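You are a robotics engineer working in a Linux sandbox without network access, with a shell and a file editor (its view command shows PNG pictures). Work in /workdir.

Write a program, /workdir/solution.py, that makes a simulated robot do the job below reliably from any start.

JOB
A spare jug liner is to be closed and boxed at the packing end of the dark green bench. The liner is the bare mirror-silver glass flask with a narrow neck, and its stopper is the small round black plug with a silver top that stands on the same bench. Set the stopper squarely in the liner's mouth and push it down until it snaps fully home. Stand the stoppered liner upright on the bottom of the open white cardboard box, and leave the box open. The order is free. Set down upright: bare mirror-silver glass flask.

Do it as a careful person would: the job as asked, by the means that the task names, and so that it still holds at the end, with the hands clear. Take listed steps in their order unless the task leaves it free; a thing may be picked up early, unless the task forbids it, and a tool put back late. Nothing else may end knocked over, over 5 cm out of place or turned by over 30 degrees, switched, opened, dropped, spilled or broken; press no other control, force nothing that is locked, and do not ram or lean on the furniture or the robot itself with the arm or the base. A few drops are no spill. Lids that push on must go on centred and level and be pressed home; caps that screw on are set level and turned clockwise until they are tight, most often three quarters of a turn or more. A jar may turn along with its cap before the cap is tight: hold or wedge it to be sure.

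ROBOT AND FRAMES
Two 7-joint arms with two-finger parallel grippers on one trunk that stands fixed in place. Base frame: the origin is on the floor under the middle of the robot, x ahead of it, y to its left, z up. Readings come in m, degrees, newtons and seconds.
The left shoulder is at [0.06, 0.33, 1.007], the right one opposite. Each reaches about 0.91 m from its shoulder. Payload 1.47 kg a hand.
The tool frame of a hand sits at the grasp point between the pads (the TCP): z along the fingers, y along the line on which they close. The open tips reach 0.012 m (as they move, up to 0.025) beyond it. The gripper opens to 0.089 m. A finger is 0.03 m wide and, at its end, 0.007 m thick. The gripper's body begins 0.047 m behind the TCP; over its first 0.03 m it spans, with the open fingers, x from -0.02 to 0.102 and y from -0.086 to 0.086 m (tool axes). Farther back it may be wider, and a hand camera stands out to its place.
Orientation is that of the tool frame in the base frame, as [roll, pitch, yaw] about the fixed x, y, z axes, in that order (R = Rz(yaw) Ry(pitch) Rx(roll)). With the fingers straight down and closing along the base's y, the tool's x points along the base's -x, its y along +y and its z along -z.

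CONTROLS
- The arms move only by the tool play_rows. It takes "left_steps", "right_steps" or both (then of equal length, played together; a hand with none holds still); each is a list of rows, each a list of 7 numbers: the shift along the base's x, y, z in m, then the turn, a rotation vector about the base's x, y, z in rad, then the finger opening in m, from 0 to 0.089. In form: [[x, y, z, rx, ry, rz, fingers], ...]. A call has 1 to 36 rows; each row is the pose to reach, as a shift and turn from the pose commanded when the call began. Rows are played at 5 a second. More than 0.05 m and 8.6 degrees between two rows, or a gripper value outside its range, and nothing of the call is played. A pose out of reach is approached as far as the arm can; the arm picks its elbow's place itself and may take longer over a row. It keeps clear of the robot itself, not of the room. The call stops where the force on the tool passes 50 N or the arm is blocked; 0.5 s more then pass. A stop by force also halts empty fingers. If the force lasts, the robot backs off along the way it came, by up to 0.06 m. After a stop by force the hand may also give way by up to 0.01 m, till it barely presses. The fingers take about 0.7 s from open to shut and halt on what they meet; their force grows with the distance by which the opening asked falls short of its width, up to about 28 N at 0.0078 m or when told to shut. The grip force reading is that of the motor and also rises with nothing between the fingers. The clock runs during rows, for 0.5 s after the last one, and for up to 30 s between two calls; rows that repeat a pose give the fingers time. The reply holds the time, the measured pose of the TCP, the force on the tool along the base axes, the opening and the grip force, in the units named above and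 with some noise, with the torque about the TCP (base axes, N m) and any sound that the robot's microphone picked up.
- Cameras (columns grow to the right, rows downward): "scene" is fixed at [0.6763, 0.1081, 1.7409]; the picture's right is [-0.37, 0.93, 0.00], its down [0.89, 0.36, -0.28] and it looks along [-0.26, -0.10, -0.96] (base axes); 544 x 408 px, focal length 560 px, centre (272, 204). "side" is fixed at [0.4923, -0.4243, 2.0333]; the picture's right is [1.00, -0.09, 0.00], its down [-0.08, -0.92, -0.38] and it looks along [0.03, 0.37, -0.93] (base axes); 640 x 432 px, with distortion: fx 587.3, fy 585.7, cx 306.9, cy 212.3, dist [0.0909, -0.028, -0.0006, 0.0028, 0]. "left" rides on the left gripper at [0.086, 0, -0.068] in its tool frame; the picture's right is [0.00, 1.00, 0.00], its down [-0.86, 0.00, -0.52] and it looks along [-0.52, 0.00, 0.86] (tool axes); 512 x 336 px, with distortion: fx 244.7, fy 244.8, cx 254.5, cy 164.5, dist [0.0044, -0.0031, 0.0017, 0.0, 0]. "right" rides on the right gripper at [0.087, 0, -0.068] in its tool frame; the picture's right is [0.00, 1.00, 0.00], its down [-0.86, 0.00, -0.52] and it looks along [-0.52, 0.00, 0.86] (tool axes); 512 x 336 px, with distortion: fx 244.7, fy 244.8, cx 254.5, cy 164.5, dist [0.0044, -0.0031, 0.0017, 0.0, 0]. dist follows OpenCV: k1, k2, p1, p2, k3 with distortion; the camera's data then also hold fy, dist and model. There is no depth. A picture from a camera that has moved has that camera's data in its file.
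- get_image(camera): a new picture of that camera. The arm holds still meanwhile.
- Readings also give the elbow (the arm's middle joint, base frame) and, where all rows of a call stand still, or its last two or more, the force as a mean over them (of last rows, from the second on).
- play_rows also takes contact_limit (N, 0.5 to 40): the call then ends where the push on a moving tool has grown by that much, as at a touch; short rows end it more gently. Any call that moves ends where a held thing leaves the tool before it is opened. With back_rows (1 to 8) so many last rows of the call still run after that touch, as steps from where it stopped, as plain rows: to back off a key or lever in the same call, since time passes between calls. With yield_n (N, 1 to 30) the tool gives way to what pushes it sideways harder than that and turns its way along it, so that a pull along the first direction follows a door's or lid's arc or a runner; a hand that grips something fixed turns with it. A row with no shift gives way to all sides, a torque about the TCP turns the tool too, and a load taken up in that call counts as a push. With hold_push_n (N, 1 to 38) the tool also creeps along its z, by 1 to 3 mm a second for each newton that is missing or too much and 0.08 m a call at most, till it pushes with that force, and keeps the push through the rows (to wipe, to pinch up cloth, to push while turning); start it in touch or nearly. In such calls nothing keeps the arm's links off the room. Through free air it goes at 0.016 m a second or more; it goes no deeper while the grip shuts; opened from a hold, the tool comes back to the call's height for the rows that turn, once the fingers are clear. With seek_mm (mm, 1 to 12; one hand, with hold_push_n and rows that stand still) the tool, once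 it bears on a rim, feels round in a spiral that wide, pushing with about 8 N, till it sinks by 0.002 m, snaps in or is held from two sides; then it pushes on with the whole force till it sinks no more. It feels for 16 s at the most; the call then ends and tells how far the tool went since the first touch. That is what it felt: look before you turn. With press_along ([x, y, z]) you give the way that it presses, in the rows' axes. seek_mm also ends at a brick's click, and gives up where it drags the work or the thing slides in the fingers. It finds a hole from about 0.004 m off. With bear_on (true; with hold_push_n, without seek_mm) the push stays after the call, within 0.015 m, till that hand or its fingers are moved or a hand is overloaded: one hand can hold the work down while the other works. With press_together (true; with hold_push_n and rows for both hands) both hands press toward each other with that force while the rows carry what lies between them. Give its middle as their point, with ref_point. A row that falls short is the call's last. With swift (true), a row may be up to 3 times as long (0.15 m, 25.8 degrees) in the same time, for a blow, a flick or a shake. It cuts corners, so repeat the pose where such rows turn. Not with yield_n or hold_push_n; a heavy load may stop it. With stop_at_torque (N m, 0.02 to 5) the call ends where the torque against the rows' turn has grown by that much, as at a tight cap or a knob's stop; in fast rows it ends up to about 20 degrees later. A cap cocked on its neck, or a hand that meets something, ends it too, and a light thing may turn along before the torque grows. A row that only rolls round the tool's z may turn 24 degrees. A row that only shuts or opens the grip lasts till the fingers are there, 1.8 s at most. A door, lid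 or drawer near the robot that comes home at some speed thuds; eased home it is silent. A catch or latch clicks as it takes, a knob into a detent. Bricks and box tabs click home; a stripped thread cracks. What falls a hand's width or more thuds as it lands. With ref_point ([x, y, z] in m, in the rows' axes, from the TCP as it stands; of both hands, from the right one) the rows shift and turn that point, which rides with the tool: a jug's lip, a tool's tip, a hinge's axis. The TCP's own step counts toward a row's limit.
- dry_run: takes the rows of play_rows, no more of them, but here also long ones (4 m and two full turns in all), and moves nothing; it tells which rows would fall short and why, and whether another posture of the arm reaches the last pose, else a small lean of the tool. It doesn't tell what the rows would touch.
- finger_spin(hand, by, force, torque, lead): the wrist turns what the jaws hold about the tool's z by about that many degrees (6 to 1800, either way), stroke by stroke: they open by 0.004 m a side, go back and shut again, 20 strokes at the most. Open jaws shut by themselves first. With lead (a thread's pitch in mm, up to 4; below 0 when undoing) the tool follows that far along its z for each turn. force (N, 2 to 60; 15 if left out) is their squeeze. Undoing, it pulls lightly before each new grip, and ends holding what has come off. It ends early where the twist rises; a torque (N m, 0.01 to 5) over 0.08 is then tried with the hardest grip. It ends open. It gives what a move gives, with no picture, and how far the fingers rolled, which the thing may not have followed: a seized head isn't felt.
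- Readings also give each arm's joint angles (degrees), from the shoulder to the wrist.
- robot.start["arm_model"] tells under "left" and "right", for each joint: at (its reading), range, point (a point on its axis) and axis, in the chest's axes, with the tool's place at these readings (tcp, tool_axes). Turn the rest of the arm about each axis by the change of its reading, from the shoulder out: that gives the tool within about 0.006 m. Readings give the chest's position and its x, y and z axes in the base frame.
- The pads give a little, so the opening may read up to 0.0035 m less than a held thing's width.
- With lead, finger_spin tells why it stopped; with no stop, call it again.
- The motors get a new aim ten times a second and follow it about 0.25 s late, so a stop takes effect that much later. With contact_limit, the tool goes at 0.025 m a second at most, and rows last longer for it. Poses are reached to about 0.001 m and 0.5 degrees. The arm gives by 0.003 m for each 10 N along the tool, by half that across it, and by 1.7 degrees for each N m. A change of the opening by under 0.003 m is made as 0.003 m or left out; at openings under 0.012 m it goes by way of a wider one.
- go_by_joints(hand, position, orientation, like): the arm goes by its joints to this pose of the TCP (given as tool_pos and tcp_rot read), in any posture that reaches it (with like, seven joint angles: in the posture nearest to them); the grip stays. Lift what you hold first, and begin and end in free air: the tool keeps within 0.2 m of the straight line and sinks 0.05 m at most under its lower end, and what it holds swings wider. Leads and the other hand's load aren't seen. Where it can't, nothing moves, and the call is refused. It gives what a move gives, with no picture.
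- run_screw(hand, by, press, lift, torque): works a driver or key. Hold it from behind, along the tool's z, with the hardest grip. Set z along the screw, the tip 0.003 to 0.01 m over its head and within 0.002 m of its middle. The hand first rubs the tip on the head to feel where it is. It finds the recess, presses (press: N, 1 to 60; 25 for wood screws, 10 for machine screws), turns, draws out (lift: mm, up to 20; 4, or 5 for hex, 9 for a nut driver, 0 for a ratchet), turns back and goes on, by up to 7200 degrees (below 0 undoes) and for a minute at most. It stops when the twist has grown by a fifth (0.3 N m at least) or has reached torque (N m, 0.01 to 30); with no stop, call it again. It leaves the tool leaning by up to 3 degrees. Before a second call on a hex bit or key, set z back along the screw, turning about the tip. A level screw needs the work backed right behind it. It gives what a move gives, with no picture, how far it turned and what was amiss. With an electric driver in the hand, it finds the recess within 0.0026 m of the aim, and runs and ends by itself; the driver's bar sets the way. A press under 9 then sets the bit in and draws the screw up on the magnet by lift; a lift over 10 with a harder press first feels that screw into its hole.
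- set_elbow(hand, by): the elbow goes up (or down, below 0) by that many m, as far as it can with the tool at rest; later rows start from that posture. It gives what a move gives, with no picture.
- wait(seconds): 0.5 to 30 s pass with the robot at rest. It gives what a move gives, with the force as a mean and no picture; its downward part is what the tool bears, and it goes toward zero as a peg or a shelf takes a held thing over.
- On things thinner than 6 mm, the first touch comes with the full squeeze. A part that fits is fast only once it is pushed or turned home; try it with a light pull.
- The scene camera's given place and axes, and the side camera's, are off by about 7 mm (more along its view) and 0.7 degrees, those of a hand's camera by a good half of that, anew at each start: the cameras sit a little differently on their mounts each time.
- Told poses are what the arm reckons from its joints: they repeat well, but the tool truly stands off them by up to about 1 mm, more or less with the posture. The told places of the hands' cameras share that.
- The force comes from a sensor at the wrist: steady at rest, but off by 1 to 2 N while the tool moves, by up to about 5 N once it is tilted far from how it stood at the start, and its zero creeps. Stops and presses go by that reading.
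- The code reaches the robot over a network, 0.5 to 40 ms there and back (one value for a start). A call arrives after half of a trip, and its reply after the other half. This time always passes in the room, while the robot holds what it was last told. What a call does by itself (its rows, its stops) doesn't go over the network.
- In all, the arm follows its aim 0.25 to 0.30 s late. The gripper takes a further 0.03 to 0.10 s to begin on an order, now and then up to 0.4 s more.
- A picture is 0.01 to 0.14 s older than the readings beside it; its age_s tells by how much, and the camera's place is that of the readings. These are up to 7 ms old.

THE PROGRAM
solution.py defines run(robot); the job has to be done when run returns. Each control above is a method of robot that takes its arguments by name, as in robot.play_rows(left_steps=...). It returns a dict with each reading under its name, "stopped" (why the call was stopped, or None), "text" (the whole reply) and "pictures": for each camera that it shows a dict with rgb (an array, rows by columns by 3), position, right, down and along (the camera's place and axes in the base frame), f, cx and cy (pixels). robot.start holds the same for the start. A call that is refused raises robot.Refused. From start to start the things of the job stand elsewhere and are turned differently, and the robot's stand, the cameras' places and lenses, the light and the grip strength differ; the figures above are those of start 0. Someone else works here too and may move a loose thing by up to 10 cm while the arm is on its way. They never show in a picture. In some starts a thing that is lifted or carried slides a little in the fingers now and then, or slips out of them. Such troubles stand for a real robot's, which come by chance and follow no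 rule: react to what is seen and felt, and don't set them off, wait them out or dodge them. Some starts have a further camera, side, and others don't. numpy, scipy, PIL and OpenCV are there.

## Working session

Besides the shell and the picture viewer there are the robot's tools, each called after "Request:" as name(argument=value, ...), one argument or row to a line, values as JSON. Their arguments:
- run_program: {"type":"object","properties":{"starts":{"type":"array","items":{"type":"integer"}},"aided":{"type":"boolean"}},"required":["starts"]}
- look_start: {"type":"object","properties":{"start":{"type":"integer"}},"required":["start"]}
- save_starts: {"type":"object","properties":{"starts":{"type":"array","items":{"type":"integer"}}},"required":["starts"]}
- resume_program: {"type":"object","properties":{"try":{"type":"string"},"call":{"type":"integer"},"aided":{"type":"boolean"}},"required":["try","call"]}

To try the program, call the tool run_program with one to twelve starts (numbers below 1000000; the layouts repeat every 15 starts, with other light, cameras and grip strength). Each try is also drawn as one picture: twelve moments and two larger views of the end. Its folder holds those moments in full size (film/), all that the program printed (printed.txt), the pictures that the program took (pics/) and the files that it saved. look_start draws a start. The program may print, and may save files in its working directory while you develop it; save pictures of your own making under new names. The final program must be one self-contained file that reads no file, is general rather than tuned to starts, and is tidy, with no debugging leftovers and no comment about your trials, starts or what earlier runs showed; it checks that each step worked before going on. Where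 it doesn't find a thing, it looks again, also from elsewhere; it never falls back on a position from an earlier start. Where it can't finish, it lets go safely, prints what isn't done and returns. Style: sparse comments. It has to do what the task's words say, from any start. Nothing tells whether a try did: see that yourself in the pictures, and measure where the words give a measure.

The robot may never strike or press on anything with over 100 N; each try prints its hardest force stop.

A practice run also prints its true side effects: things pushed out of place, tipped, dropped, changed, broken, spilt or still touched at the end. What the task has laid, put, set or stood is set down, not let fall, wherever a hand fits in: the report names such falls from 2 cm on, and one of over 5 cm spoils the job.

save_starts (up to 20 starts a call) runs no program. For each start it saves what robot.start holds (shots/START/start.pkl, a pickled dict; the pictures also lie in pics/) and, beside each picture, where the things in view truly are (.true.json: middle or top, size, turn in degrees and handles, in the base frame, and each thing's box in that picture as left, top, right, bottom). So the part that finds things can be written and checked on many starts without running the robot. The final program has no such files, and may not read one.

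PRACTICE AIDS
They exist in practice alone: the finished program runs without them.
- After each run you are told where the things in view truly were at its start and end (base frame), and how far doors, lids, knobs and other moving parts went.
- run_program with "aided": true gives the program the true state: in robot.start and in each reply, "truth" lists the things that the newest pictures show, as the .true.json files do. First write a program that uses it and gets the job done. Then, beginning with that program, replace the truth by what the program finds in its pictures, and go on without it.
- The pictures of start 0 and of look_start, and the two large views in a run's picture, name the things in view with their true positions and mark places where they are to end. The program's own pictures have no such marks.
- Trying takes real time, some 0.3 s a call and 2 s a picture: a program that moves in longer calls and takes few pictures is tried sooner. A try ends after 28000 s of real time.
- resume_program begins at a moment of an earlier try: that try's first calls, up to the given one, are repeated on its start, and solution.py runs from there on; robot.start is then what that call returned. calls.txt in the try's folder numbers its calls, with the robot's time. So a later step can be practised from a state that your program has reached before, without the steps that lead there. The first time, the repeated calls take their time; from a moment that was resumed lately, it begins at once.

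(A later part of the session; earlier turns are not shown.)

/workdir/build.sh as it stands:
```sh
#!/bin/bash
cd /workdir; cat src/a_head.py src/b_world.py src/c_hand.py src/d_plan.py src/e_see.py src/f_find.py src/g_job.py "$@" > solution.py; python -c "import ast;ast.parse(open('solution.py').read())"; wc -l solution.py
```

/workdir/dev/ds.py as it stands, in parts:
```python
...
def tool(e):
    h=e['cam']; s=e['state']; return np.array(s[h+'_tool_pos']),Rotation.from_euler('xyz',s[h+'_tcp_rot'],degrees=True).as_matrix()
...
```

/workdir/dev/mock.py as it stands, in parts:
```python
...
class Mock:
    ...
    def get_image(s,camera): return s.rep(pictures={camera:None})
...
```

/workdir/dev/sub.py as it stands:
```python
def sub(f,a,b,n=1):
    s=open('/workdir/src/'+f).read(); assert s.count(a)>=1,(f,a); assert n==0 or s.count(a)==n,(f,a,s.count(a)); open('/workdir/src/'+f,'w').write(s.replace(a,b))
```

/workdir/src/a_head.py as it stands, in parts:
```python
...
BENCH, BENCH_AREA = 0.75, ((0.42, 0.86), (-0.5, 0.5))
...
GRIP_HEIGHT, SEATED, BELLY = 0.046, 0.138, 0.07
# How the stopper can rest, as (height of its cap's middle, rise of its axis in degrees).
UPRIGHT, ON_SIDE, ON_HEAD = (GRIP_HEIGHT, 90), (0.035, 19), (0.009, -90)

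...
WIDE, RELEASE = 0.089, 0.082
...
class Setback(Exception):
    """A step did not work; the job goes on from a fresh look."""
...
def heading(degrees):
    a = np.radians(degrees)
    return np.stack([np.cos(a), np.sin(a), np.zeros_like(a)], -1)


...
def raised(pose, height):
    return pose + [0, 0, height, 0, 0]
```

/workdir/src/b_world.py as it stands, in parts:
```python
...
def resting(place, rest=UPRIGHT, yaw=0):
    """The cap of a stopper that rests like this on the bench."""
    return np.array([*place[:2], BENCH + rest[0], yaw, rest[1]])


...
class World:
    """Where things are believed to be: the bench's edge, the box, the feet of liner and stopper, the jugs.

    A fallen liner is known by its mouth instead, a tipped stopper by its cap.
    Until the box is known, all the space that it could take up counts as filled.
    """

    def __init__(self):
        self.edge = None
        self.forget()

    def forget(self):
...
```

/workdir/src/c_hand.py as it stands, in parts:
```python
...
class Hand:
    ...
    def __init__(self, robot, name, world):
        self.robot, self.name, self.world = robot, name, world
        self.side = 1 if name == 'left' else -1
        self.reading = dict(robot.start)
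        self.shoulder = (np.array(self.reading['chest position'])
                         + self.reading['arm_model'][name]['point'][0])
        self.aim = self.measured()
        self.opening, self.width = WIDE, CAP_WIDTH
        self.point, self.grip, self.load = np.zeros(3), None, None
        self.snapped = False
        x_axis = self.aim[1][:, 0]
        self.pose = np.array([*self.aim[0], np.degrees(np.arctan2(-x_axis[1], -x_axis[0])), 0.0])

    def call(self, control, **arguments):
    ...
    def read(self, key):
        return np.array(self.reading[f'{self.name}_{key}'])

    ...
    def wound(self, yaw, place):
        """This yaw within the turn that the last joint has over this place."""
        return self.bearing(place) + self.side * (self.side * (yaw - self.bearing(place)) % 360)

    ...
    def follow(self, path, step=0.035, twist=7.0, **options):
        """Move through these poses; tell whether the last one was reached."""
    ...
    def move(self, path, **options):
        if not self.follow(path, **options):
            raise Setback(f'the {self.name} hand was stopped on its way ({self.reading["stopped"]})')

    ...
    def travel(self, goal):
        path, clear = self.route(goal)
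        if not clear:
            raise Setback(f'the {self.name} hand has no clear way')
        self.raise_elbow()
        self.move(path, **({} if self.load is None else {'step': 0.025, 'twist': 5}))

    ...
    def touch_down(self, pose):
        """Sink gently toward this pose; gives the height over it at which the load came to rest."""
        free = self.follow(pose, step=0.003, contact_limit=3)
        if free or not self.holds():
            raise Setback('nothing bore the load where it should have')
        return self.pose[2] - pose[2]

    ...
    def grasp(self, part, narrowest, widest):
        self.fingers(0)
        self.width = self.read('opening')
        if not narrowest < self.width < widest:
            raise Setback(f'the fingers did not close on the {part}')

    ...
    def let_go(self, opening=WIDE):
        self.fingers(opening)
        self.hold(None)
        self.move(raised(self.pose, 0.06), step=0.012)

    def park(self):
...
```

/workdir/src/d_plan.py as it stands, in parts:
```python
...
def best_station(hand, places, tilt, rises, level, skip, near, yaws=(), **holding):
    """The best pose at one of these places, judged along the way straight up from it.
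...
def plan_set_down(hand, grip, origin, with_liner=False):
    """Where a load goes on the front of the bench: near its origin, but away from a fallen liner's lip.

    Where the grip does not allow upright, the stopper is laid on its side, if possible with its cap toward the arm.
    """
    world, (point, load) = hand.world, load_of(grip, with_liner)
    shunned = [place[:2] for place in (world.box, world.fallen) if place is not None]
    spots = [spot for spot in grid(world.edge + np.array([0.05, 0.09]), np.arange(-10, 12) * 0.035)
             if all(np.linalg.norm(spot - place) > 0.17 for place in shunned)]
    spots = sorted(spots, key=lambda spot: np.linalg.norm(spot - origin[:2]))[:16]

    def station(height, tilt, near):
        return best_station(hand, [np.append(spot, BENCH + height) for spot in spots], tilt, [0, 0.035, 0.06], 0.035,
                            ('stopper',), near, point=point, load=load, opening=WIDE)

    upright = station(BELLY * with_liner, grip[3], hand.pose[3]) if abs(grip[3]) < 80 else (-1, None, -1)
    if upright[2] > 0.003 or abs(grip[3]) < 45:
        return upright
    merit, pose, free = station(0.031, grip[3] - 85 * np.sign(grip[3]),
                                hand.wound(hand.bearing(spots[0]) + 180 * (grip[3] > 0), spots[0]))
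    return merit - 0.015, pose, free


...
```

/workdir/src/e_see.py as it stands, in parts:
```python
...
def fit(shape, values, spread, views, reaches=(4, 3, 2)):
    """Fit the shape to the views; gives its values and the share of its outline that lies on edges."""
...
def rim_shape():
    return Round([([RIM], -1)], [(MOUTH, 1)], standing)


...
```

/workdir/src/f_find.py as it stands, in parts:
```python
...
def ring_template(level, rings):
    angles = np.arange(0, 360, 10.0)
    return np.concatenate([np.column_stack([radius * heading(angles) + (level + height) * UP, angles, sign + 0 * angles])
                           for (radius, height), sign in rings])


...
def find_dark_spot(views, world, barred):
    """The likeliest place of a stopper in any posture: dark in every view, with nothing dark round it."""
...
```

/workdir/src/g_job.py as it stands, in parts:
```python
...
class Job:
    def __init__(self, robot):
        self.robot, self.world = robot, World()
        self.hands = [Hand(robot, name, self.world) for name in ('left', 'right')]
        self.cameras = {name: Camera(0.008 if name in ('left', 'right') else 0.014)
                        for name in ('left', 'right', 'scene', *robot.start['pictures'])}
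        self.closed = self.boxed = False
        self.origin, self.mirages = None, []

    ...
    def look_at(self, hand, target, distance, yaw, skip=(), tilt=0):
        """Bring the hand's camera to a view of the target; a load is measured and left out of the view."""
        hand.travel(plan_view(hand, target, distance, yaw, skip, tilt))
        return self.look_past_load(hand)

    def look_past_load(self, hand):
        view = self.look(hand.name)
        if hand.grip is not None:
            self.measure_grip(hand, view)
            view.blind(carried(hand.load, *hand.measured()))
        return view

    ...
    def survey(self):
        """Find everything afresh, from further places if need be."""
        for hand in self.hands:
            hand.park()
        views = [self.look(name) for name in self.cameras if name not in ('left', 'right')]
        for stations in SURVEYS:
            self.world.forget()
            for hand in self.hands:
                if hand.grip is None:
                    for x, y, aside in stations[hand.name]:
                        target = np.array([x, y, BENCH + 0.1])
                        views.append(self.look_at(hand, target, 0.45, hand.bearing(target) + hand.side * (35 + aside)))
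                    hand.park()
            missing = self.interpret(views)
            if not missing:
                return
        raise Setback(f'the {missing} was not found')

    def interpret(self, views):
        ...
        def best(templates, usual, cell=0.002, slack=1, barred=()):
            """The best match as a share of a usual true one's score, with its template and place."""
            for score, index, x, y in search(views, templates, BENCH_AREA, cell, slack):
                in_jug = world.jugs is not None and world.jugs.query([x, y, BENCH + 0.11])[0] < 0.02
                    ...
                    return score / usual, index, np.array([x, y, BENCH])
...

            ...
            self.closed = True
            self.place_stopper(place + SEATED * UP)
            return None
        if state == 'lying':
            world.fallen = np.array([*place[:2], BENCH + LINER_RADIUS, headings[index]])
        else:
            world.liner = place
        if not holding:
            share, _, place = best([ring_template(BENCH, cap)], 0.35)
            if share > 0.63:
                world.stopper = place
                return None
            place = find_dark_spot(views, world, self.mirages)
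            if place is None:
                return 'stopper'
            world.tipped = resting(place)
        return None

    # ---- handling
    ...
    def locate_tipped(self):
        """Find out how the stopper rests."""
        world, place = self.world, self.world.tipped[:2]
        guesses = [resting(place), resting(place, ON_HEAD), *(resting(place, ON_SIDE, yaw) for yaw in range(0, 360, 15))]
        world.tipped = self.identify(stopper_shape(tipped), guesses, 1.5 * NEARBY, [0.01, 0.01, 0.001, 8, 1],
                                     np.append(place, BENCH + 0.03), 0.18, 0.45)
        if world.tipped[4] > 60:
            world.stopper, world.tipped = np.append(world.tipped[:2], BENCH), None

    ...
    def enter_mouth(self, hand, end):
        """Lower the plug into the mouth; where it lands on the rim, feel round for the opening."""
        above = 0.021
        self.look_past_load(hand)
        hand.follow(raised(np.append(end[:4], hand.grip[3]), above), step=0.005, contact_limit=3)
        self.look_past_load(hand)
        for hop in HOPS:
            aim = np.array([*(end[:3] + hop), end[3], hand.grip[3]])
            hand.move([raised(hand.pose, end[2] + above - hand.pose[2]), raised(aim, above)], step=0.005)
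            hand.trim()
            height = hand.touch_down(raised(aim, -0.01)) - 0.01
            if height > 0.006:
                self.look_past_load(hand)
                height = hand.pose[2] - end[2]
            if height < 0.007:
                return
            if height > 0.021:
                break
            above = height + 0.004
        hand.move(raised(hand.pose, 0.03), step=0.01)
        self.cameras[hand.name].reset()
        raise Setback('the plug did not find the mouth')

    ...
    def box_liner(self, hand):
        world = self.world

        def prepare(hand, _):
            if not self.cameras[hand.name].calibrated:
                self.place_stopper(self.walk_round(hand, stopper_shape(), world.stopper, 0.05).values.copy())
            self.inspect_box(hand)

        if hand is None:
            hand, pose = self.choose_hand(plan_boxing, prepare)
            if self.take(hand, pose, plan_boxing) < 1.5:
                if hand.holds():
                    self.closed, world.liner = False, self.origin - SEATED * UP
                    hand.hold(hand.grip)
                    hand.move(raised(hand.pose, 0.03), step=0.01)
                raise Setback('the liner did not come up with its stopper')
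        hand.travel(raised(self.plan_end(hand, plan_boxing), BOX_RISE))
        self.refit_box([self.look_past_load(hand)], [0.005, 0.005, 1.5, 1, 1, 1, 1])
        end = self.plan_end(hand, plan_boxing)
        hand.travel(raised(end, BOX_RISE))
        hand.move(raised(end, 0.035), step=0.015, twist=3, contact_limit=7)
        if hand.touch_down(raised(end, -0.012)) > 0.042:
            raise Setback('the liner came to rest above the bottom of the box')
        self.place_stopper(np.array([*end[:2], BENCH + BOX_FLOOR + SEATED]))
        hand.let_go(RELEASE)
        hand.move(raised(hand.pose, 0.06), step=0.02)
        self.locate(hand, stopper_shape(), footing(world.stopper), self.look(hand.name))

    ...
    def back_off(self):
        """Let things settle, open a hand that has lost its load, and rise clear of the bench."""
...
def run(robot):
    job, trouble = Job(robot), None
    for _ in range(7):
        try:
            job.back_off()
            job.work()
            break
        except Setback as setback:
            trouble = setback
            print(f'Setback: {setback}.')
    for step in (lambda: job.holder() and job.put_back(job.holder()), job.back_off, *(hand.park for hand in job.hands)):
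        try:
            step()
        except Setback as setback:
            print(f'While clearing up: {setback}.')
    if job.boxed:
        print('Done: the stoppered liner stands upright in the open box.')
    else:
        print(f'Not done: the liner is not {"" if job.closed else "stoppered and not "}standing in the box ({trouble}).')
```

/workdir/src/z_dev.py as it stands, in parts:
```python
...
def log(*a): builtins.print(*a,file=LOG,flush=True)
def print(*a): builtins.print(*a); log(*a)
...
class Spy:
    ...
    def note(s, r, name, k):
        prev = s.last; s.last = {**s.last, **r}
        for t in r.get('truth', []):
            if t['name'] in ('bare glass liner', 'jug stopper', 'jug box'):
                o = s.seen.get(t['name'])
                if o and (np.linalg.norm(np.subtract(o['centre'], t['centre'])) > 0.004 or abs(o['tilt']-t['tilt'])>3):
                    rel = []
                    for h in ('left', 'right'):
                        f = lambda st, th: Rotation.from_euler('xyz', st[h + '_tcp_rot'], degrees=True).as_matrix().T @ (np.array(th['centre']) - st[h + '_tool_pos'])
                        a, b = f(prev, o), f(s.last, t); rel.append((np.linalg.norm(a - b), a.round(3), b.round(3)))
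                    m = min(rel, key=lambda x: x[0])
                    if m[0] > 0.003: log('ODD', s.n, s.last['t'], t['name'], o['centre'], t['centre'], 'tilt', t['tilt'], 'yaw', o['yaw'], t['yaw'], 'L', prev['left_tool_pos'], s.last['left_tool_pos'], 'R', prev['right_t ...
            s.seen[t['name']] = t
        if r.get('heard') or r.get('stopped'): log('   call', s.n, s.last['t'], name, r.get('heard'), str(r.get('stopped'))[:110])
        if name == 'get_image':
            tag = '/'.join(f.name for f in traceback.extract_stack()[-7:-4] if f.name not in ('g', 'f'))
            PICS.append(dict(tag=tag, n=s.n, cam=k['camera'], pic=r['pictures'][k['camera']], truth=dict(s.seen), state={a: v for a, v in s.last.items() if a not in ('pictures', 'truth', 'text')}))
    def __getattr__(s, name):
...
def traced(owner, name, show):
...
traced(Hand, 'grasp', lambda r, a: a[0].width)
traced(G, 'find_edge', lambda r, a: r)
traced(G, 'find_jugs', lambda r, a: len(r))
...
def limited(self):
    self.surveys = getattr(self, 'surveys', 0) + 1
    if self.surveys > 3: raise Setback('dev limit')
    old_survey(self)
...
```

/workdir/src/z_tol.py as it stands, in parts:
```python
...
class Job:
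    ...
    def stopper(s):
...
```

Request:
resume_program(
  try="031_start57",
  call=28,
  aided=true,
)

```text
start 57: the program ran to its end; ended at 341 s after 127 calls; force stops 0; side effects: none; picture: runs/034_start57/film.png
truly, at the start (base frame, m): bare glass liner middle [0.564, 0.005, 0.825], turned 118.0 degrees; gift box top [0.617, -0.202, 0.753], turned 161.0 degrees; jug box right flap middle [0.507, -0.165, 0.993], turned to 40.0 degrees (shut -90.0, open 40.0); jug box back flap middle [0.588, -0.286, 1.002], turned to 25.0 degrees (shut -90.0, open 35.0); jug box front flap middle [0.647, -0.113, 0.998], turned to 35.0 degrees (shut -90.0, open 35.0); jug box middle [0.617, -0.202, 0.859], turned 161.0 degrees; jug box left flap middle [0.727, -0.24, 0.993], turned to 40.0 degrees (shut -90.0, open 40.0); jug stopper middle [0.6, 0.14, 0.777], turned -90.0 degrees
truly, at the end (base frame, m): bare glass liner middle [0.616, -0.206, 0.828], turned 70.0 degrees; jug box right flap middle [0.507, -0.165, 0.993], turned to 40.0 degrees (shut -90.0, open 40.0); jug box back flap middle [0.588, -0.286, 1.002], turned to 25.0 degrees (shut -90.0, open 35.0); jug stopper middle [0.616, -0.206, 0.919], turned -166.0 degrees; jug box front flap middle [0.647, -0.113, 0.998], turned to 35.0 degrees (shut -90.0, open 35.0); jug box left flap middle [0.727, -0.24, 0.993], turned to 40.0 degrees (shut -90.0, open 40.0); jug box middle [0.617, -0.202, 0.859], turned 161.0 degrees; silicone seal ring middle [0.698, 0.428, 0.922], turned 50.0 degrees
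truly, parts that move: jug box right flap turns from -90 (shut) to 40 (open) degrees: 40 at the start, 40 to 40 on the way, 40 at the end; jug box back flap turns from -90 (shut) to 35 (open) degrees: 25 at the start, 25 to 25 on the way, 25 at the end; jug box front flap turns from -90 (shut) to 35 (open) degrees: 35 at the start, 35 to 35 on the way, 35 at the end; jug box left flap turns from -90 (shut) to 40 (open) degrees: 40 at the start, 40 to 40 on the way, 40 at the end
Done: the stoppered liner stands upright in the open box.
```

```bash
cd /workdir; cat > dev/lg.sh <<'E'
#!/bin/bash
cd /workdir; grep -v "plan_view\|search\|fit (\|find_edge\|find_jugs\|\] locate\|plan_end\|plan_transfer\|reaches" runs/$1/log.txt | sed 's/ L \[.*//; s/array(//g; s/  */ /g; s/the force on the tool.*//' | cut -c1-170
E
chmod +x dev/lg.sh; dev/lg.sh 034_start57 | head -50
```

```text
[14] find_dark_spot [0.692 0.156 0.78 ]
[16] identify [ 0.6904 0.1614 0.785 59.0064 18.7419]
[18] identify [ 0.5571 -0.0179 0.7959 228.2947]
[18] plan_righting [('left', [ 0.5594, -0.0153, 0.796 , 228.2947, 13. ]), [ 0.5946, 0.0235, 0.9005, 263.2947, 103. ])), ('left', [ 0.5594, -0.0153, 0.796 , 48.2947, -13. 
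[24] grasp 0.0463
 call 26 109.5 play_rows None stopped in row 5 (left hand): 
[30] plan_upturn None
[30] plan_upturn ('left', [ 0.6845, 0.1516, 0.794 , 19.0533, 30. ]), [ 0. , 0. , 0.002, 30. ]))
ODD 34 134.9 jug stopper [0.681, 0.146, 0.779] [0.683, 0.141, 0.778] tilt 70 yaw 20.0 19.0
[34] grasp 0.0696
 call 39 158.2 play_rows None stopped in row 15 (left hand): 
[39] touch_down 0.011900318223318385
[41] put_back [ 0.5977 0.1743 0.8539 303.9211 30. ]
[44] identify [ 0.6056 0.1687 0.7845 342.7832 19.448 ]
[44] plan_upturn ('left', [ 0.6056, 0.1687, 0.794 , 162.7832, 0. ]), [ -0.009 , 0. , -0.0032, -70.552 ]))
[47] grasp 0.0691
 call 50 194.0 play_rows None stopped in row 15 (left hand): 
[50] touch_down 0.013557784181233212
[52] put_back [ 0.5947 0.1833 0.8607 108.9211 -70.552 ]
[54] identify [ 0.5985 0.1742 0.7957 -4.4371 90.1864]
[68] grasp 0.0691
[71] take 0.68
 call 81 247.6 play_rows None stopped in row 11 (left hand): 
[81] touch_down 0.011746190785569155
 call 88 255.6 play_rows snap None
[89] press True
[110] grasp 0.0696
[113] take 3.19
 call 119 327.6 play_rows None stopped in row 15 (right hand): 
[119] touch_down 0.014201242175363782
Done: the stoppered liner stands upright in the open box.
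cpu 25.551833517
```

Request:
resume_program(
  try="031_start59",
  call=72,
  aided=true,
)

```text
start 59: the program ran to its end; ended at 167 s after 22 calls; force stops 0; side effects: liner tipped; picture: runs/035_start59/film.png
truly, at the start (base frame, m): bare glass liner middle [0.601, 0.069, 0.825], turned -100.0 degrees; gift box top [0.689, -0.237, 0.753], turned 180.0 degrees; jug box right flap middle [0.572, -0.237, 0.993], turned to 40.0 degrees (shut -90.0, open 40.0); jug box front flap middle [0.689, -0.143, 0.998], turned to 35.0 degrees (shut -90.0, open 35.0); jug box back flap middle [0.688, -0.326, 1.002], turned to 25.0 degrees (shut -90.0, open 35.0); jug stopper middle [0.6, 0.19, 0.777], turned -90.0 degrees; jug box middle [0.689, -0.237, 0.859], turned 180.0 degrees
truly, at the end (base frame, m): bare glass liner middle [0.602, 0.043, 0.796], turned -24.0 degrees; gift box top [0.689, -0.237, 0.753], turned 180.0 degrees; jug box right flap middle [0.572, -0.237, 0.993], turned to 40.0 degrees (shut -90.0, open 40.0); silicone seal ring middle [0.748, 0.331, 0.922], turned -127.0 degrees; jug stopper middle [0.6, 0.189, 0.777], turned 150.0 degrees; jug box back flap middle [0.688, -0.326, 1.002], turned to 25.0 degrees (shut -90.0, open 35.0); vacuum jug middle [0.743, 0.316, 0.852], turned 70.0 degrees; silicone seal ring middle [0.699, 0.478, 0.923], turned 50.0 degrees; vacuum jug's liner middle [0.748, 0.331, 0.844], turned -127.0 degrees; jug box front flap middle [0.689, -0.143, 0.998], turned to 35.0 degrees (shut -90.0, open 35.0); vacuum jug middle [0.708, 0.465, 0.852], turned 125.0 degrees
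truly, parts that move: jug box right flap turns from -90 (shut) to 40 (open) degrees: 40 at the start, 40 to 40 on the way, 40 at the end; jug box front flap turns from -90 (shut) to 35 (open) degrees: 35 at the start, 35 to 35 on the way, 35 at the end; jug box back flap turns from -90 (shut) to 35 (open) degrees: 25 at the start, 25 to 25 on the way, 25 at the end; jug box left flap turns from -90 (shut) to 40 (open) degrees: 40 at the start, 40 to 40 on the way, 40 at the end
Setback: the robot refused a move: row 1 steps farther than a row can; nothing moved.
Setback: the robot refused a move: row 1 steps farther than a row can; nothing moved.
Setback: the robot refused a move: row 1 steps farther than a row can; nothing moved.
Setback: dev limit.
Setback: dev limit.
Setback: dev limit.
Setback: dev limit.
While clearing up: the robot refused a move: row 1 steps farther than a row can; nothing moved.
Not done: the liner is not stoppered and not standing in the box (dev limit).
```

```bash
cd /workdir; python - <<'E'
import sys; sys.path.insert(0,'dev')
from sub import sub
sub('c_hand.py','''        x_axis = self.aim[1][:, 0]
        self.pose = np.array([*self.aim[0], np.degrees(np.arctan2(-x_axis[1], -x_axis[0])), 0.0])
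''','''        tcp, (_, across, along) = self.aim[0], self.aim[1].T
        yaw = self.wound(np.degrees(np.arctan2(-across[0], across[1])) + 20 * self.side, tcp) - 20 * self.side
        self.pose = np.array([*tcp, yaw, np.degrees(np.arctan2(along @ heading(yaw), -along[2]))])
''')
import pickle,glob,numpy as np
R=[pickle.load(open(f,'rb')) for f in glob.glob('shots/*/start.pkl')]
for k in ('left_tool_pos','right_tool_pos','left_tcp_rot'):
    a=np.array([r[k] for r in R]); print(k,a.min(0),a.max(0))
print(set(tuple(r['pictures']) for r in R))
E
./build.sh src/z_dev.py
```

```text
left_tool_pos [0.3378 0.0899 1.0322] [0.4535 0.2079 1.1416]
right_tool_pos [ 0.3574 -0.2631  1.0495] [ 0.4465 -0.0688  1.1335]
left_tcp_rot [-1.8e+02 -1.0e-01 -1.8e+02] [1.8e+02 1.0e-01 1.8e+02]
{('scene', 'right', 'left', 'side')}
1645 solution.py
```

Request:
resume_program(
  try="031_start59",
  call=72,
  aided=true,
)

```text
start 59: the program ran to its end; ended at 345 s after 104 calls; force stops 0; side effects: none; picture: runs/036_start59/film.png
truly, at the start (base frame, m): bare glass liner middle [0.601, 0.069, 0.825], turned -100.0 degrees; gift box top [0.689, -0.237, 0.753], turned 180.0 degrees; jug box right flap middle [0.572, -0.237, 0.993], turned to 40.0 degrees (shut -90.0, open 40.0); jug box front flap middle [0.689, -0.143, 0.998], turned to 35.0 degrees (shut -90.0, open 35.0); jug box back flap middle [0.688, -0.326, 1.002], turned to 25.0 degrees (shut -90.0, open 35.0); jug stopper middle [0.6, 0.19, 0.777], turned -90.0 degrees; jug box middle [0.689, -0.237, 0.859], turned 180.0 degrees
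truly, at the end (base frame, m): bare glass liner middle [0.692, -0.237, 0.828], turned -135.0 degrees; gift box top [0.689, -0.237, 0.753], turned 180.0 degrees; jug box right flap middle [0.572, -0.237, 0.993], turned to 40.0 degrees (shut -90.0, open 40.0); jug box back flap middle [0.688, -0.326, 1.002], turned to 25.0 degrees (shut -90.0, open 35.0); jug box front flap middle [0.689, -0.143, 0.998], turned to 35.0 degrees (shut -90.0, open 35.0); jug stopper middle [0.692, -0.237, 0.919], turned 139.0 degrees
truly, parts that move: jug box right flap turns from -90 (shut) to 40 (open) degrees: 40 at the start, 40 to 40 on the way, 40 at the end; jug box front flap turns from -90 (shut) to 35 (open) degrees: 35 at the start, 35 to 35 on the way, 35 at the end; jug box back flap turns from -90 (shut) to 35 (open) degrees: 25 at the start, 25 to 25 on the way, 25 at the end; jug box left flap turns from -90 (shut) to 40 (open) degrees: 40 at the start, 40 to 40 on the way, 40 at the end
Done: the stoppered liner stands upright in the open box.
```

```bash
cd /workdir; dev/lg.sh 036_start59 | head -8; cat > src/z_flip.py <<'E'

def run(robot):
    job = Job(robot); W = job.world; h = job.hands[0]
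    job.back_off(); job.survey()
    p = W.stopper.copy()
    for z, t in ((0.046, -45), (0.036, -65)):
        pose = np.array([*p[:2], BENCH + z, 90, 35])
        h.travel(raised(pose, 0.06)); h.move(pose, step=0.01, contact_limit=4); h.grasp('s', 0.04, 0.08)
        h.move([raised(pose, 0.04), raised(pose, 0.04) + [0, 0, 0, 0, t - 35]], step=0.01)
        h.follow(np.array([*p[:2], BENCH + 0.026, 90, t]), step=0.003, contact_limit=3)
        h.let_go()
        r = robot.get_image(camera='side'); c = [t for t in r['truth'] if t['name'] == 'jug stopper']; print(c)
    h.park()
    r = robot.get_image(camera='side'); print([t for t in r['truth'] if t['name'] == 'jug stopper'])
E
./build.sh src/z_flip.py
```

```text
[19] identify [ 0.6364 0.1066 0.7959 66.8961]
[19] plan_righting [('left', [ 0.635 , 0.1034, 0.796 , 246.8961, 0. ]), [ 0.5936, 0.0063, 0.9005, 211.8961, -90. ])), ('left', [ 0.635 , 0.1034, 0.796 , 66.8961, 0. ]), [
[19] plan_righting [('left', [ 0.635 , 0.1034, 0.796 , 246.8961, 0. ]), [ 0.5936, 0.0063, 0.9005, 211.8961, -90. ])), ('left', [ 0.635 , 0.1034, 0.796 , 66.8961, 0. ]), [
ODD 25 194.0 bare glass liner [0.602, 0.043, 0.796] [0.605, 0.038, 0.796] tilt 90 yaw -24.0 -25.0
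[25] grasp 0.0464
 call 27 203.2 play_rows None stopped in row 5 (left hand): 
[45] grasp 0.069
[48] take 0.020000000000000004
1588 solution.py
```

Request:
run_program(
  starts=[51],
  aided=true,
)

```text
start 51: the program ran to its end; ended at 80 s after 39 calls; force stops 0; side effects: stopper tipped; picture: runs/037_start51/film.png
truly, at the start (base frame, m): bare glass liner middle [0.6, 0.027, 0.825], turned -144.0 degrees; gift box top [0.619, -0.216, 0.753], turned -67.0 degrees; jug box front flap middle [0.533, -0.254, 0.998], turned to 35.0 degrees (shut -90.0, open 35.0); jug box left flap middle [0.572, -0.109, 0.993], turned to 40.0 degrees (shut -90.0, open 40.0); jug box right flap middle [0.665, -0.323, 0.993], turned to 40.0 degrees (shut -90.0, open 40.0); jug box back flap middle [0.7, -0.181, 1.002], turned to 25.0 degrees (shut -90.0, open 35.0); jug box middle [0.619, -0.216, 0.859], turned -67.0 degrees; jug stopper middle [0.55, 0.24, 0.777], turned -90.0 degrees; tape dispenser middle [0.67, -0.38, 0.786], turned 0.0 degrees
truly, at the end (base frame, m): bare glass liner middle [0.6, 0.027, 0.825], turned -144.0 degrees; gift box top [0.619, -0.216, 0.753], turned -67.0 degrees; jug box front flap middle [0.533, -0.254, 0.998], turned to 35.0 degrees (shut -90.0, open 35.0); jug box left flap middle [0.572, -0.109, 0.993], turned to 40.0 degrees (shut -90.0, open 40.0); jug box right flap middle [0.665, -0.323, 0.993], turned to 40.0 degrees (shut -90.0, open 40.0); jug box back flap middle [0.7, -0.181, 1.002], turned to 25.0 degrees (shut -90.0, open 35.0); silicone seal ring middle [0.698, 0.381, 0.922], turned -127.0 degrees; jug box middle [0.619, -0.216, 0.859], turned -67.0 degrees; silicone seal ring middle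 [0.649, 0.527, 0.922], turned 50.0 degrees
truly, parts that move: jug box front flap turns from -90 (shut) to 35 (open) degrees: 35 at the start, 35 to 35 on the way, 35 at the end; jug box left flap turns from -90 (shut) to 40 (open) degrees: 40 at the start, 40 to 40 on the way, 40 at the end; jug box right flap turns from -90 (shut) to 40 (open) degrees: 40 at the start, 40 to 40 on the way, 40 at the end; jug box back flap turns from -90 (shut) to 35 (open) degrees: 25 at the start, 25 to 25 on the way, 25 at the end
[{'name': 'jug stopper', 'centre': [0.55, 0.207, 0.777], 'size': [0.07, 0.07, 0.055], 'yaw': -99.0, 'tilt': 60, 'foot_top_z': [0.731, 0.824]}]
[{'name': 'jug stopper', 'centre': [0.557, 0.249, 0.777], 'size': [0.07, 0.07, 0.055], 'yaw': 105.0, 'tilt': 180, 'foot_top_z': [0.75, 0.805]}]
[]
```

```bash
cd /workdir; python - <<'E'
import sys; sys.path.insert(0,'dev')
from sub import sub
sub('a_head.py','(0.035, 19)','(0.0355, 24)')
sub('g_job.py','[0.01, 0.01, 0.001, 8, 1]','[0.01, 0.01, 0.001, 8, 5]')
E
./build.sh src/z_dev.py; sed -n '24,39p' runs/037_start51/calls.txt | paste - - - -
```

```text
1645 solution.py
24 43.7 s play_rows	25 47.9 s play_rows	26 52.2 s play_rows	27 53.9 s play_rows
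28 56.1 s play_rows	29 56.1 s get_image	30 59.4 s play_rows	31 62.4 s play_rows
32 64.1 s play_rows	33 69.0 s play_rows	34 73.3 s play_rows	35 75.0 s play_rows
36 77.0 s play_rows	37 77.0 s get_image	38 80.3 s play_rows	39 80.3 s get_image
```

Request:
resume_program(
  try="037_start51",
  call=39,
  aided=true,
)

```text
start 51: the program ran to its end; ended at 220 s after 83 calls; force stops 0; side effects: stopper tipped; picture: runs/038_start51/film.png
truly, at the start (base frame, m): bare glass liner middle [0.6, 0.027, 0.825], turned -144.0 degrees; gift box top [0.619, -0.216, 0.753], turned -67.0 degrees; jug box front flap middle [0.533, -0.254, 0.998], turned to 35.0 degrees (shut -90.0, open 35.0); jug box left flap middle [0.572, -0.109, 0.993], turned to 40.0 degrees (shut -90.0, open 40.0); jug box right flap middle [0.665, -0.323, 0.993], turned to 40.0 degrees (shut -90.0, open 40.0); jug box back flap middle [0.7, -0.181, 1.002], turned to 25.0 degrees (shut -90.0, open 35.0); jug box middle [0.619, -0.216, 0.859], turned -67.0 degrees; jug stopper middle [0.55, 0.24, 0.777], turned -90.0 degrees; tape dispenser middle [0.67, -0.38, 0.786], turned 0.0 degrees
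truly, at the end (base frame, m): bare glass liner middle [0.6, 0.027, 0.825], turned -144.0 degrees; gift box top [0.619, -0.216, 0.753], turned -67.0 degrees; jug box front flap middle [0.533, -0.254, 0.998], turned to 35.0 degrees (shut -90.0, open 35.0); jug box left flap middle [0.572, -0.109, 0.993], turned to 40.0 degrees (shut -90.0, open 40.0); jug box right flap middle [0.665, -0.323, 0.993], turned to 40.0 degrees (shut -90.0, open 40.0); jug box back flap middle [0.7, -0.181, 1.002], turned to 25.0 degrees (shut -90.0, open 35.0); silicone seal ring middle [0.698, 0.381, 0.922], turned -127.0 degrees; jug box middle [0.619, -0.216, 0.859], turned -67.0 degrees
truly, parts that move: jug box front flap turns from -90 (shut) to 35 (open) degrees: 35 at the start, 35 to 35 on the way, 35 at the end; jug box left flap turns from -90 (shut) to 40 (open) degrees: 40 at the start, 40 to 40 on the way, 40 at the end; jug box right flap turns from -90 (shut) to 40 (open) degrees: 40 at the start, 40 to 40 on the way, 40 at the end; jug box back flap turns from -90 (shut) to 35 (open) degrees: 25 at the start, 25 to 25 on the way, 25 at the end
Setback: a thing is not where it was seen before.
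Setback: a thing is not where it was seen before.
Setback: a thing is not where it was seen before.
Setback: dev limit.
Setback: dev limit.
Setback: dev limit.
Setback: dev limit.
Not done: the liner is not stoppered and not standing in the box (dev limit).
```

```bash
cd /workdir; grep "search\|fit ('Round" runs/038_start51/log.txt | sed -n '2,9p' | cut -c1-120; python - <<'E'
import sys; sys.path.insert(0,'dev')
from sub import sub
g='g_job.py'
sub(g,'''            share, _, place = best([ring_template(BENCH, cap)], 0.35)
            if share > 0.63:
                world.stopper = place
                return None
            place = find_dark_spot(views, world, self.mirages)
            if place is None:
                return 'stopper'
            world.tipped = resting(place)
        return None
''','''            share, _, place = best([ring_template(BENCH, cap)], 0.35, barred=self.mirages)
            if share < 0.63:
                place = find_dark_spot(views, world, self.mirages)
            if place is None:
                return 'stopper'
            if share < 0.63 or self.setbacks:
                world.tipped = resting(place)
            else:
                world.stopper = place
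        return None
''')
sub(g,"self.origin, self.mirages = None, []","self.origin, self.mirages, self.setbacks = None, [], []")
sub(g,'''                return
        raise Setback(f'the {missing} was not found')''','''                return
        self.mirages.clear()
        raise Setback(f'the {missing} was not found')''')
sub(g,'''    job, trouble = Job(robot), None
''','''    job = Job(robot)
''')
sub(g,"            trouble = setback\n","            job.setbacks.append(setback)\n")
sub(g,'''standing in the box ({trouble}).')''','''standing in the box.')''')
sub('b_world.py',"a tipped stopper by its cap.","a stopper that may be tipped by its cap.")
E
./build.sh src/z_dev.py
```

```text
[18] search [[0.31, 0.0, 0.712, 0.39], [0.16, 0.0, 0.588, 0.034], [0.141, 0.0, 0.68, 0.366]]
[18] search [[0.577, 0.0, 0.6, 0.024], [0.203, 0.0, 0.71, 0.396], [0.195, 0.0, 0.75, 0.43]]
[18] search [[0.351, 23.0, 0.744, 0.488], [0.345, 9.0, 0.656, 0.26], [0.327, 23.0, 0.716, 0.456]]
[18] search [[0.328, 0.0, 0.56, 0.246], [0.18, 0.0, 0.608, 0.026], [0.148, 0.0, 0.656, 0.026]]
[21] fit ('Round', array([0.598 , 0.027 , 0.7509]), 0.84)
[24] fit ('Round', array([0.5993, 0.029 , 0.7486]), 0.85)
[27] fit ('Round', array([0.5991, 0.0258, 0.7521]), 0.81)
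[30] fit ('Round', array([0.5518, 0.2496, 0.7491]), 0.27)
1647 solution.py
```

Request:
resume_program(
  try="037_start51",
  call=39,
  aided=true,
)

```text
start 51: the program ran to its end; ended at 348 s after 135 calls; force stops 0; side effects: none; picture: runs/039_start51/film.png
truly, at the start (base frame, m): bare glass liner middle [0.6, 0.027, 0.825], turned -144.0 degrees; gift box top [0.619, -0.216, 0.753], turned -67.0 degrees; jug box front flap middle [0.533, -0.254, 0.998], turned to 35.0 degrees (shut -90.0, open 35.0); jug box left flap middle [0.572, -0.109, 0.993], turned to 40.0 degrees (shut -90.0, open 40.0); jug box right flap middle [0.665, -0.323, 0.993], turned to 40.0 degrees (shut -90.0, open 40.0); jug box back flap middle [0.7, -0.181, 1.002], turned to 25.0 degrees (shut -90.0, open 35.0); jug box middle [0.619, -0.216, 0.859], turned -67.0 degrees; jug stopper middle [0.55, 0.24, 0.777], turned -90.0 degrees; tape dispenser middle [0.67, -0.38, 0.786], turned 0.0 degrees
truly, at the end (base frame, m): bare glass liner middle [0.62, -0.218, 0.828], turned -135.0 degrees; gift box top [0.619, -0.216, 0.753], turned -67.0 degrees; jug box front flap middle [0.533, -0.254, 0.998], turned to 35.0 degrees (shut -90.0, open 35.0); jug box left flap middle [0.572, -0.109, 0.993], turned to 40.0 degrees (shut -90.0, open 40.0); jug box right flap middle [0.665, -0.323, 0.993], turned to 40.0 degrees (shut -90.0, open 40.0); jug stopper middle [0.62, -0.218, 0.919], turned 14.0 degrees; jug box back flap middle [0.7, -0.181, 1.002], turned to 25.0 degrees (shut -90.0, open 35.0); silicone seal ring middle [0.698, 0.381, 0.922], turned -127.0 degrees; jug box middle [0.619, -0.216, 0.859], turned -67.0 degrees
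truly, parts that move: jug box front flap turns from -90 (shut) to 35 (open) degrees: 35 at the start, 35 to 35 on the way, 35 at the end; jug box left flap turns from -90 (shut) to 40 (open) degrees: 40 at the start, 40 to 40 on the way, 40 at the end; jug box right flap turns from -90 (shut) to 40 (open) degrees: 40 at the start, 40 to 40 on the way, 40 at the end; jug box back flap turns from -90 (shut) to 35 (open) degrees: 25 at the start, 25 to 25 on the way, 25 at the end
Setback: a thing is not where it was seen before.
Done: the stoppered liner stands upright in the open box.
```

```bash
cd /workdir; dev/lg.sh 039_start51 | grep -v "call " | head -24; python - <<'E'
import re
L=open('/workdir/runs/039_start51/log.txt').read().split('\n'); cur=[]
for l in L:
    if "fit ('Round" in l: cur.append(float(l.split()[-1][:-1]))
    if '] identify' in l: c=cur[-26:]; print('up',c[0],'head',c[1],'side',sorted(c[2:])[::-1][:5]); cur=[]
E
```

```text
Setback: a thing is not where it was seen before.
[48] identify [ 0.5566 0.2478 0.759 0.7712 -88.9927]
[48] plan_upturn ('left', [ 0.5566, 0.2478, 0.794 , 115.5752, -60. ]), [ 0.0006, 0. , 0.035 , 118.9927]))
[51] grasp 0.0568
[54] touch_down 0.011748142533499206
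ODD 55 191.3 jug stopper [0.517, 0.255, 0.783] [0.528, 0.246, 0.777] tilt 60 yaw 51.0 -14.0
[56] put_back [ 0.5323 0.2497 0.8423 159.9757 33.9927]
[58] identify [ 0.511 0.2497 0.7856 165.1637 29.7615]
[58] plan_upturn ('left', [ 0.511 , 0.2497, 0.794 , 165.1637, -20. ]), [ 0.0073, 0. , -0.0042, 40.2385]))
[61] grasp 0.0699
[64] touch_down 0.013553404716440065
[66] put_back [ 0.5086 0.242 0.8617 159.0895 40.2385]
[68] identify [ 0.5033 0.2446 0.7957 -0.1364 91.0581]
[77] grasp 0.0696
[80] take 0.48000000000000004
[89] touch_down 0.011371951942984904
[97] press True
[119] grasp 0.0693
[122] take 2.87
[127] touch_down 0.01275399710718883
Done: the stoppered liner stands upright in the open box.
cpu 34.281297281
up 0.26 head 0.72 side [0.37, 0.35, 0.32, 0.32, 0.32]
up 0.26 head 0.37 side [0.89, 0.88, 0.86, 0.39, 0.38]
up 0.84 head 0.4 side [0.51, 0.45, 0.41, 0.41, 0.4]
```

```bash
cd /workdir; python - <<'E'
import sys; sys.path.insert(0,'dev')
from sub import sub
g='g_job.py'
sub('d_plan.py','''    def station(height, tilt, near):
        return best_station(hand, [np.append(spot, BENCH + height) for spot in spots], tilt, [0, 0.035, 0.06], 0.035,
                            ('stopper',), near, point=point, load=load, opening=WIDE)

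    upright = station(BELLY * with_liner, grip[3], hand.pose[3]) if abs(grip[3]) < 80 else (-1, None, -1)
''','''    def station(height, inset, tilt, near):
        places = [np.array([max(x, world.edge + inset), y, BENCH + height]) for x, y in spots]
        return best_station(hand, places, tilt, [0, 0.035, 0.06], 0.035, ('stopper',), near,
                            point=point, load=load, opening=WIDE)

    upright = station(BELLY * with_liner, 0, grip[3], hand.pose[3]) if abs(grip[3]) < 80 else (-1, None, -1)
''')
sub('d_plan.py',"station(0.031, grip[3]","station(0.031, 0.095, grip[3]")
sub('d_plan.py',"np.array([0.05, 0.09])","np.array([0.055, 0.095])")
sub(g,'''        self.look_past_load(hand)
        hand.follow(raised(np.append(end[:4], hand.grip[3]), above), step=0.005, contact_limit=3)
''','''        if 0 < fit(rim_shape(), self.world.liner, [0.001] * 3, [self.look_past_load(hand)])[1] < 0.0:
            raise Setback('the mouth is no longer under the plug')
        hand.follow(raised(np.append(end[:4], hand.grip[3]), above), step=0.005, contact_limit=3)
''')
sub(g,'''            if height < 0.007:
                return
            if height > 0.021:
''','''            if -0.005 < height < 0.007:
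                return
            if not 0 < height < 0.021:
''')
sub(g,'''        if hand.touch_down(raised(end, -0.012)) > 0.042:''','''        self.look_past_load(hand)
        end[4] = hand.grip[3]
        hand.move(raised(end, 0.025), step=0.006, twist=3, contact_limit=7)
        if hand.touch_down(raised(end, -0.012)) > 0.032:''')
sub(g,'''        except Setback as setback:
            job.setbacks''','''        except (Setback, ValueError, cv2.error) as setback:
            job.setbacks''')
sub(g,'''        except Setback as setback:
            print(f'While''','''        except (Setback, ValueError, cv2.error) as setback:
            print(f'While''')
sub('z_dev.py',"traced(G, 'find_edge'","traced(Job, 'measure_grip', lambda r, a: a[1].grip)\ntraced(Job, 'enter_mouth', lambda r, a: r)\ntraced(G, 'find_edge'")
sub('z_dev.py',"self.surveys > 3","self.surveys > 4")
E
./build.sh src/z_dev.py; sed -n '/def box_liner/,/def stands_in_box/p' src/g_job.py | tail -18
```

```text
1654 solution.py
                    hand.move(raised(hand.pose, 0.03), step=0.01)
                raise Setback('the liner did not come up with its stopper')
        hand.travel(raised(self.plan_end(hand, plan_boxing), BOX_RISE))
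        self.refit_box([self.look_past_load(hand)], [0.005, 0.005, 1.5, 1, 1, 1, 1])
        end = self.plan_end(hand, plan_boxing)
        hand.travel(raised(end, BOX_RISE))
        hand.move(raised(end, 0.035), step=0.015, twist=3, contact_limit=7)
        self.look_past_load(hand)
        end[4] = hand.grip[3]
        hand.move(raised(end, 0.025), step=0.006, twist=3, contact_limit=7)
        if hand.touch_down(raised(end, -0.012)) > 0.032:
            raise Setback('the liner came to rest above the bottom of the box')
        self.place_stopper(np.array([*end[:2], BENCH + BOX_FLOOR + SEATED]))
        hand.let_go(RELEASE)
        hand.move(raised(hand.pose, 0.06), step=0.02)
        self.locate(hand, stopper_shape(), footing(world.stopper), self.look(hand.name))

    def stands_in_box(self):
```

```bash
cd /workdir; python - <<'E'
import sys; sys.path.insert(0,'dev')
from sub import sub
g='g_job.py'
sub(g,'''        end[4] = hand.grip[3]
        hand.move(raised(end, 0.025), step=0.006, twist=3, contact_limit=7)
        if hand.touch_down(raised(end, -0.012)) > 0.032:''','''        if abs(hand.grip[3] - end[4]) > 4:
            raise Setback('the liner has swung in the fingers')
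        if hand.touch_down(raised(end, -0.012)) > 0.042:''')
E
./build.sh src/z_dev.py
```

```text
1654 solution.py
```

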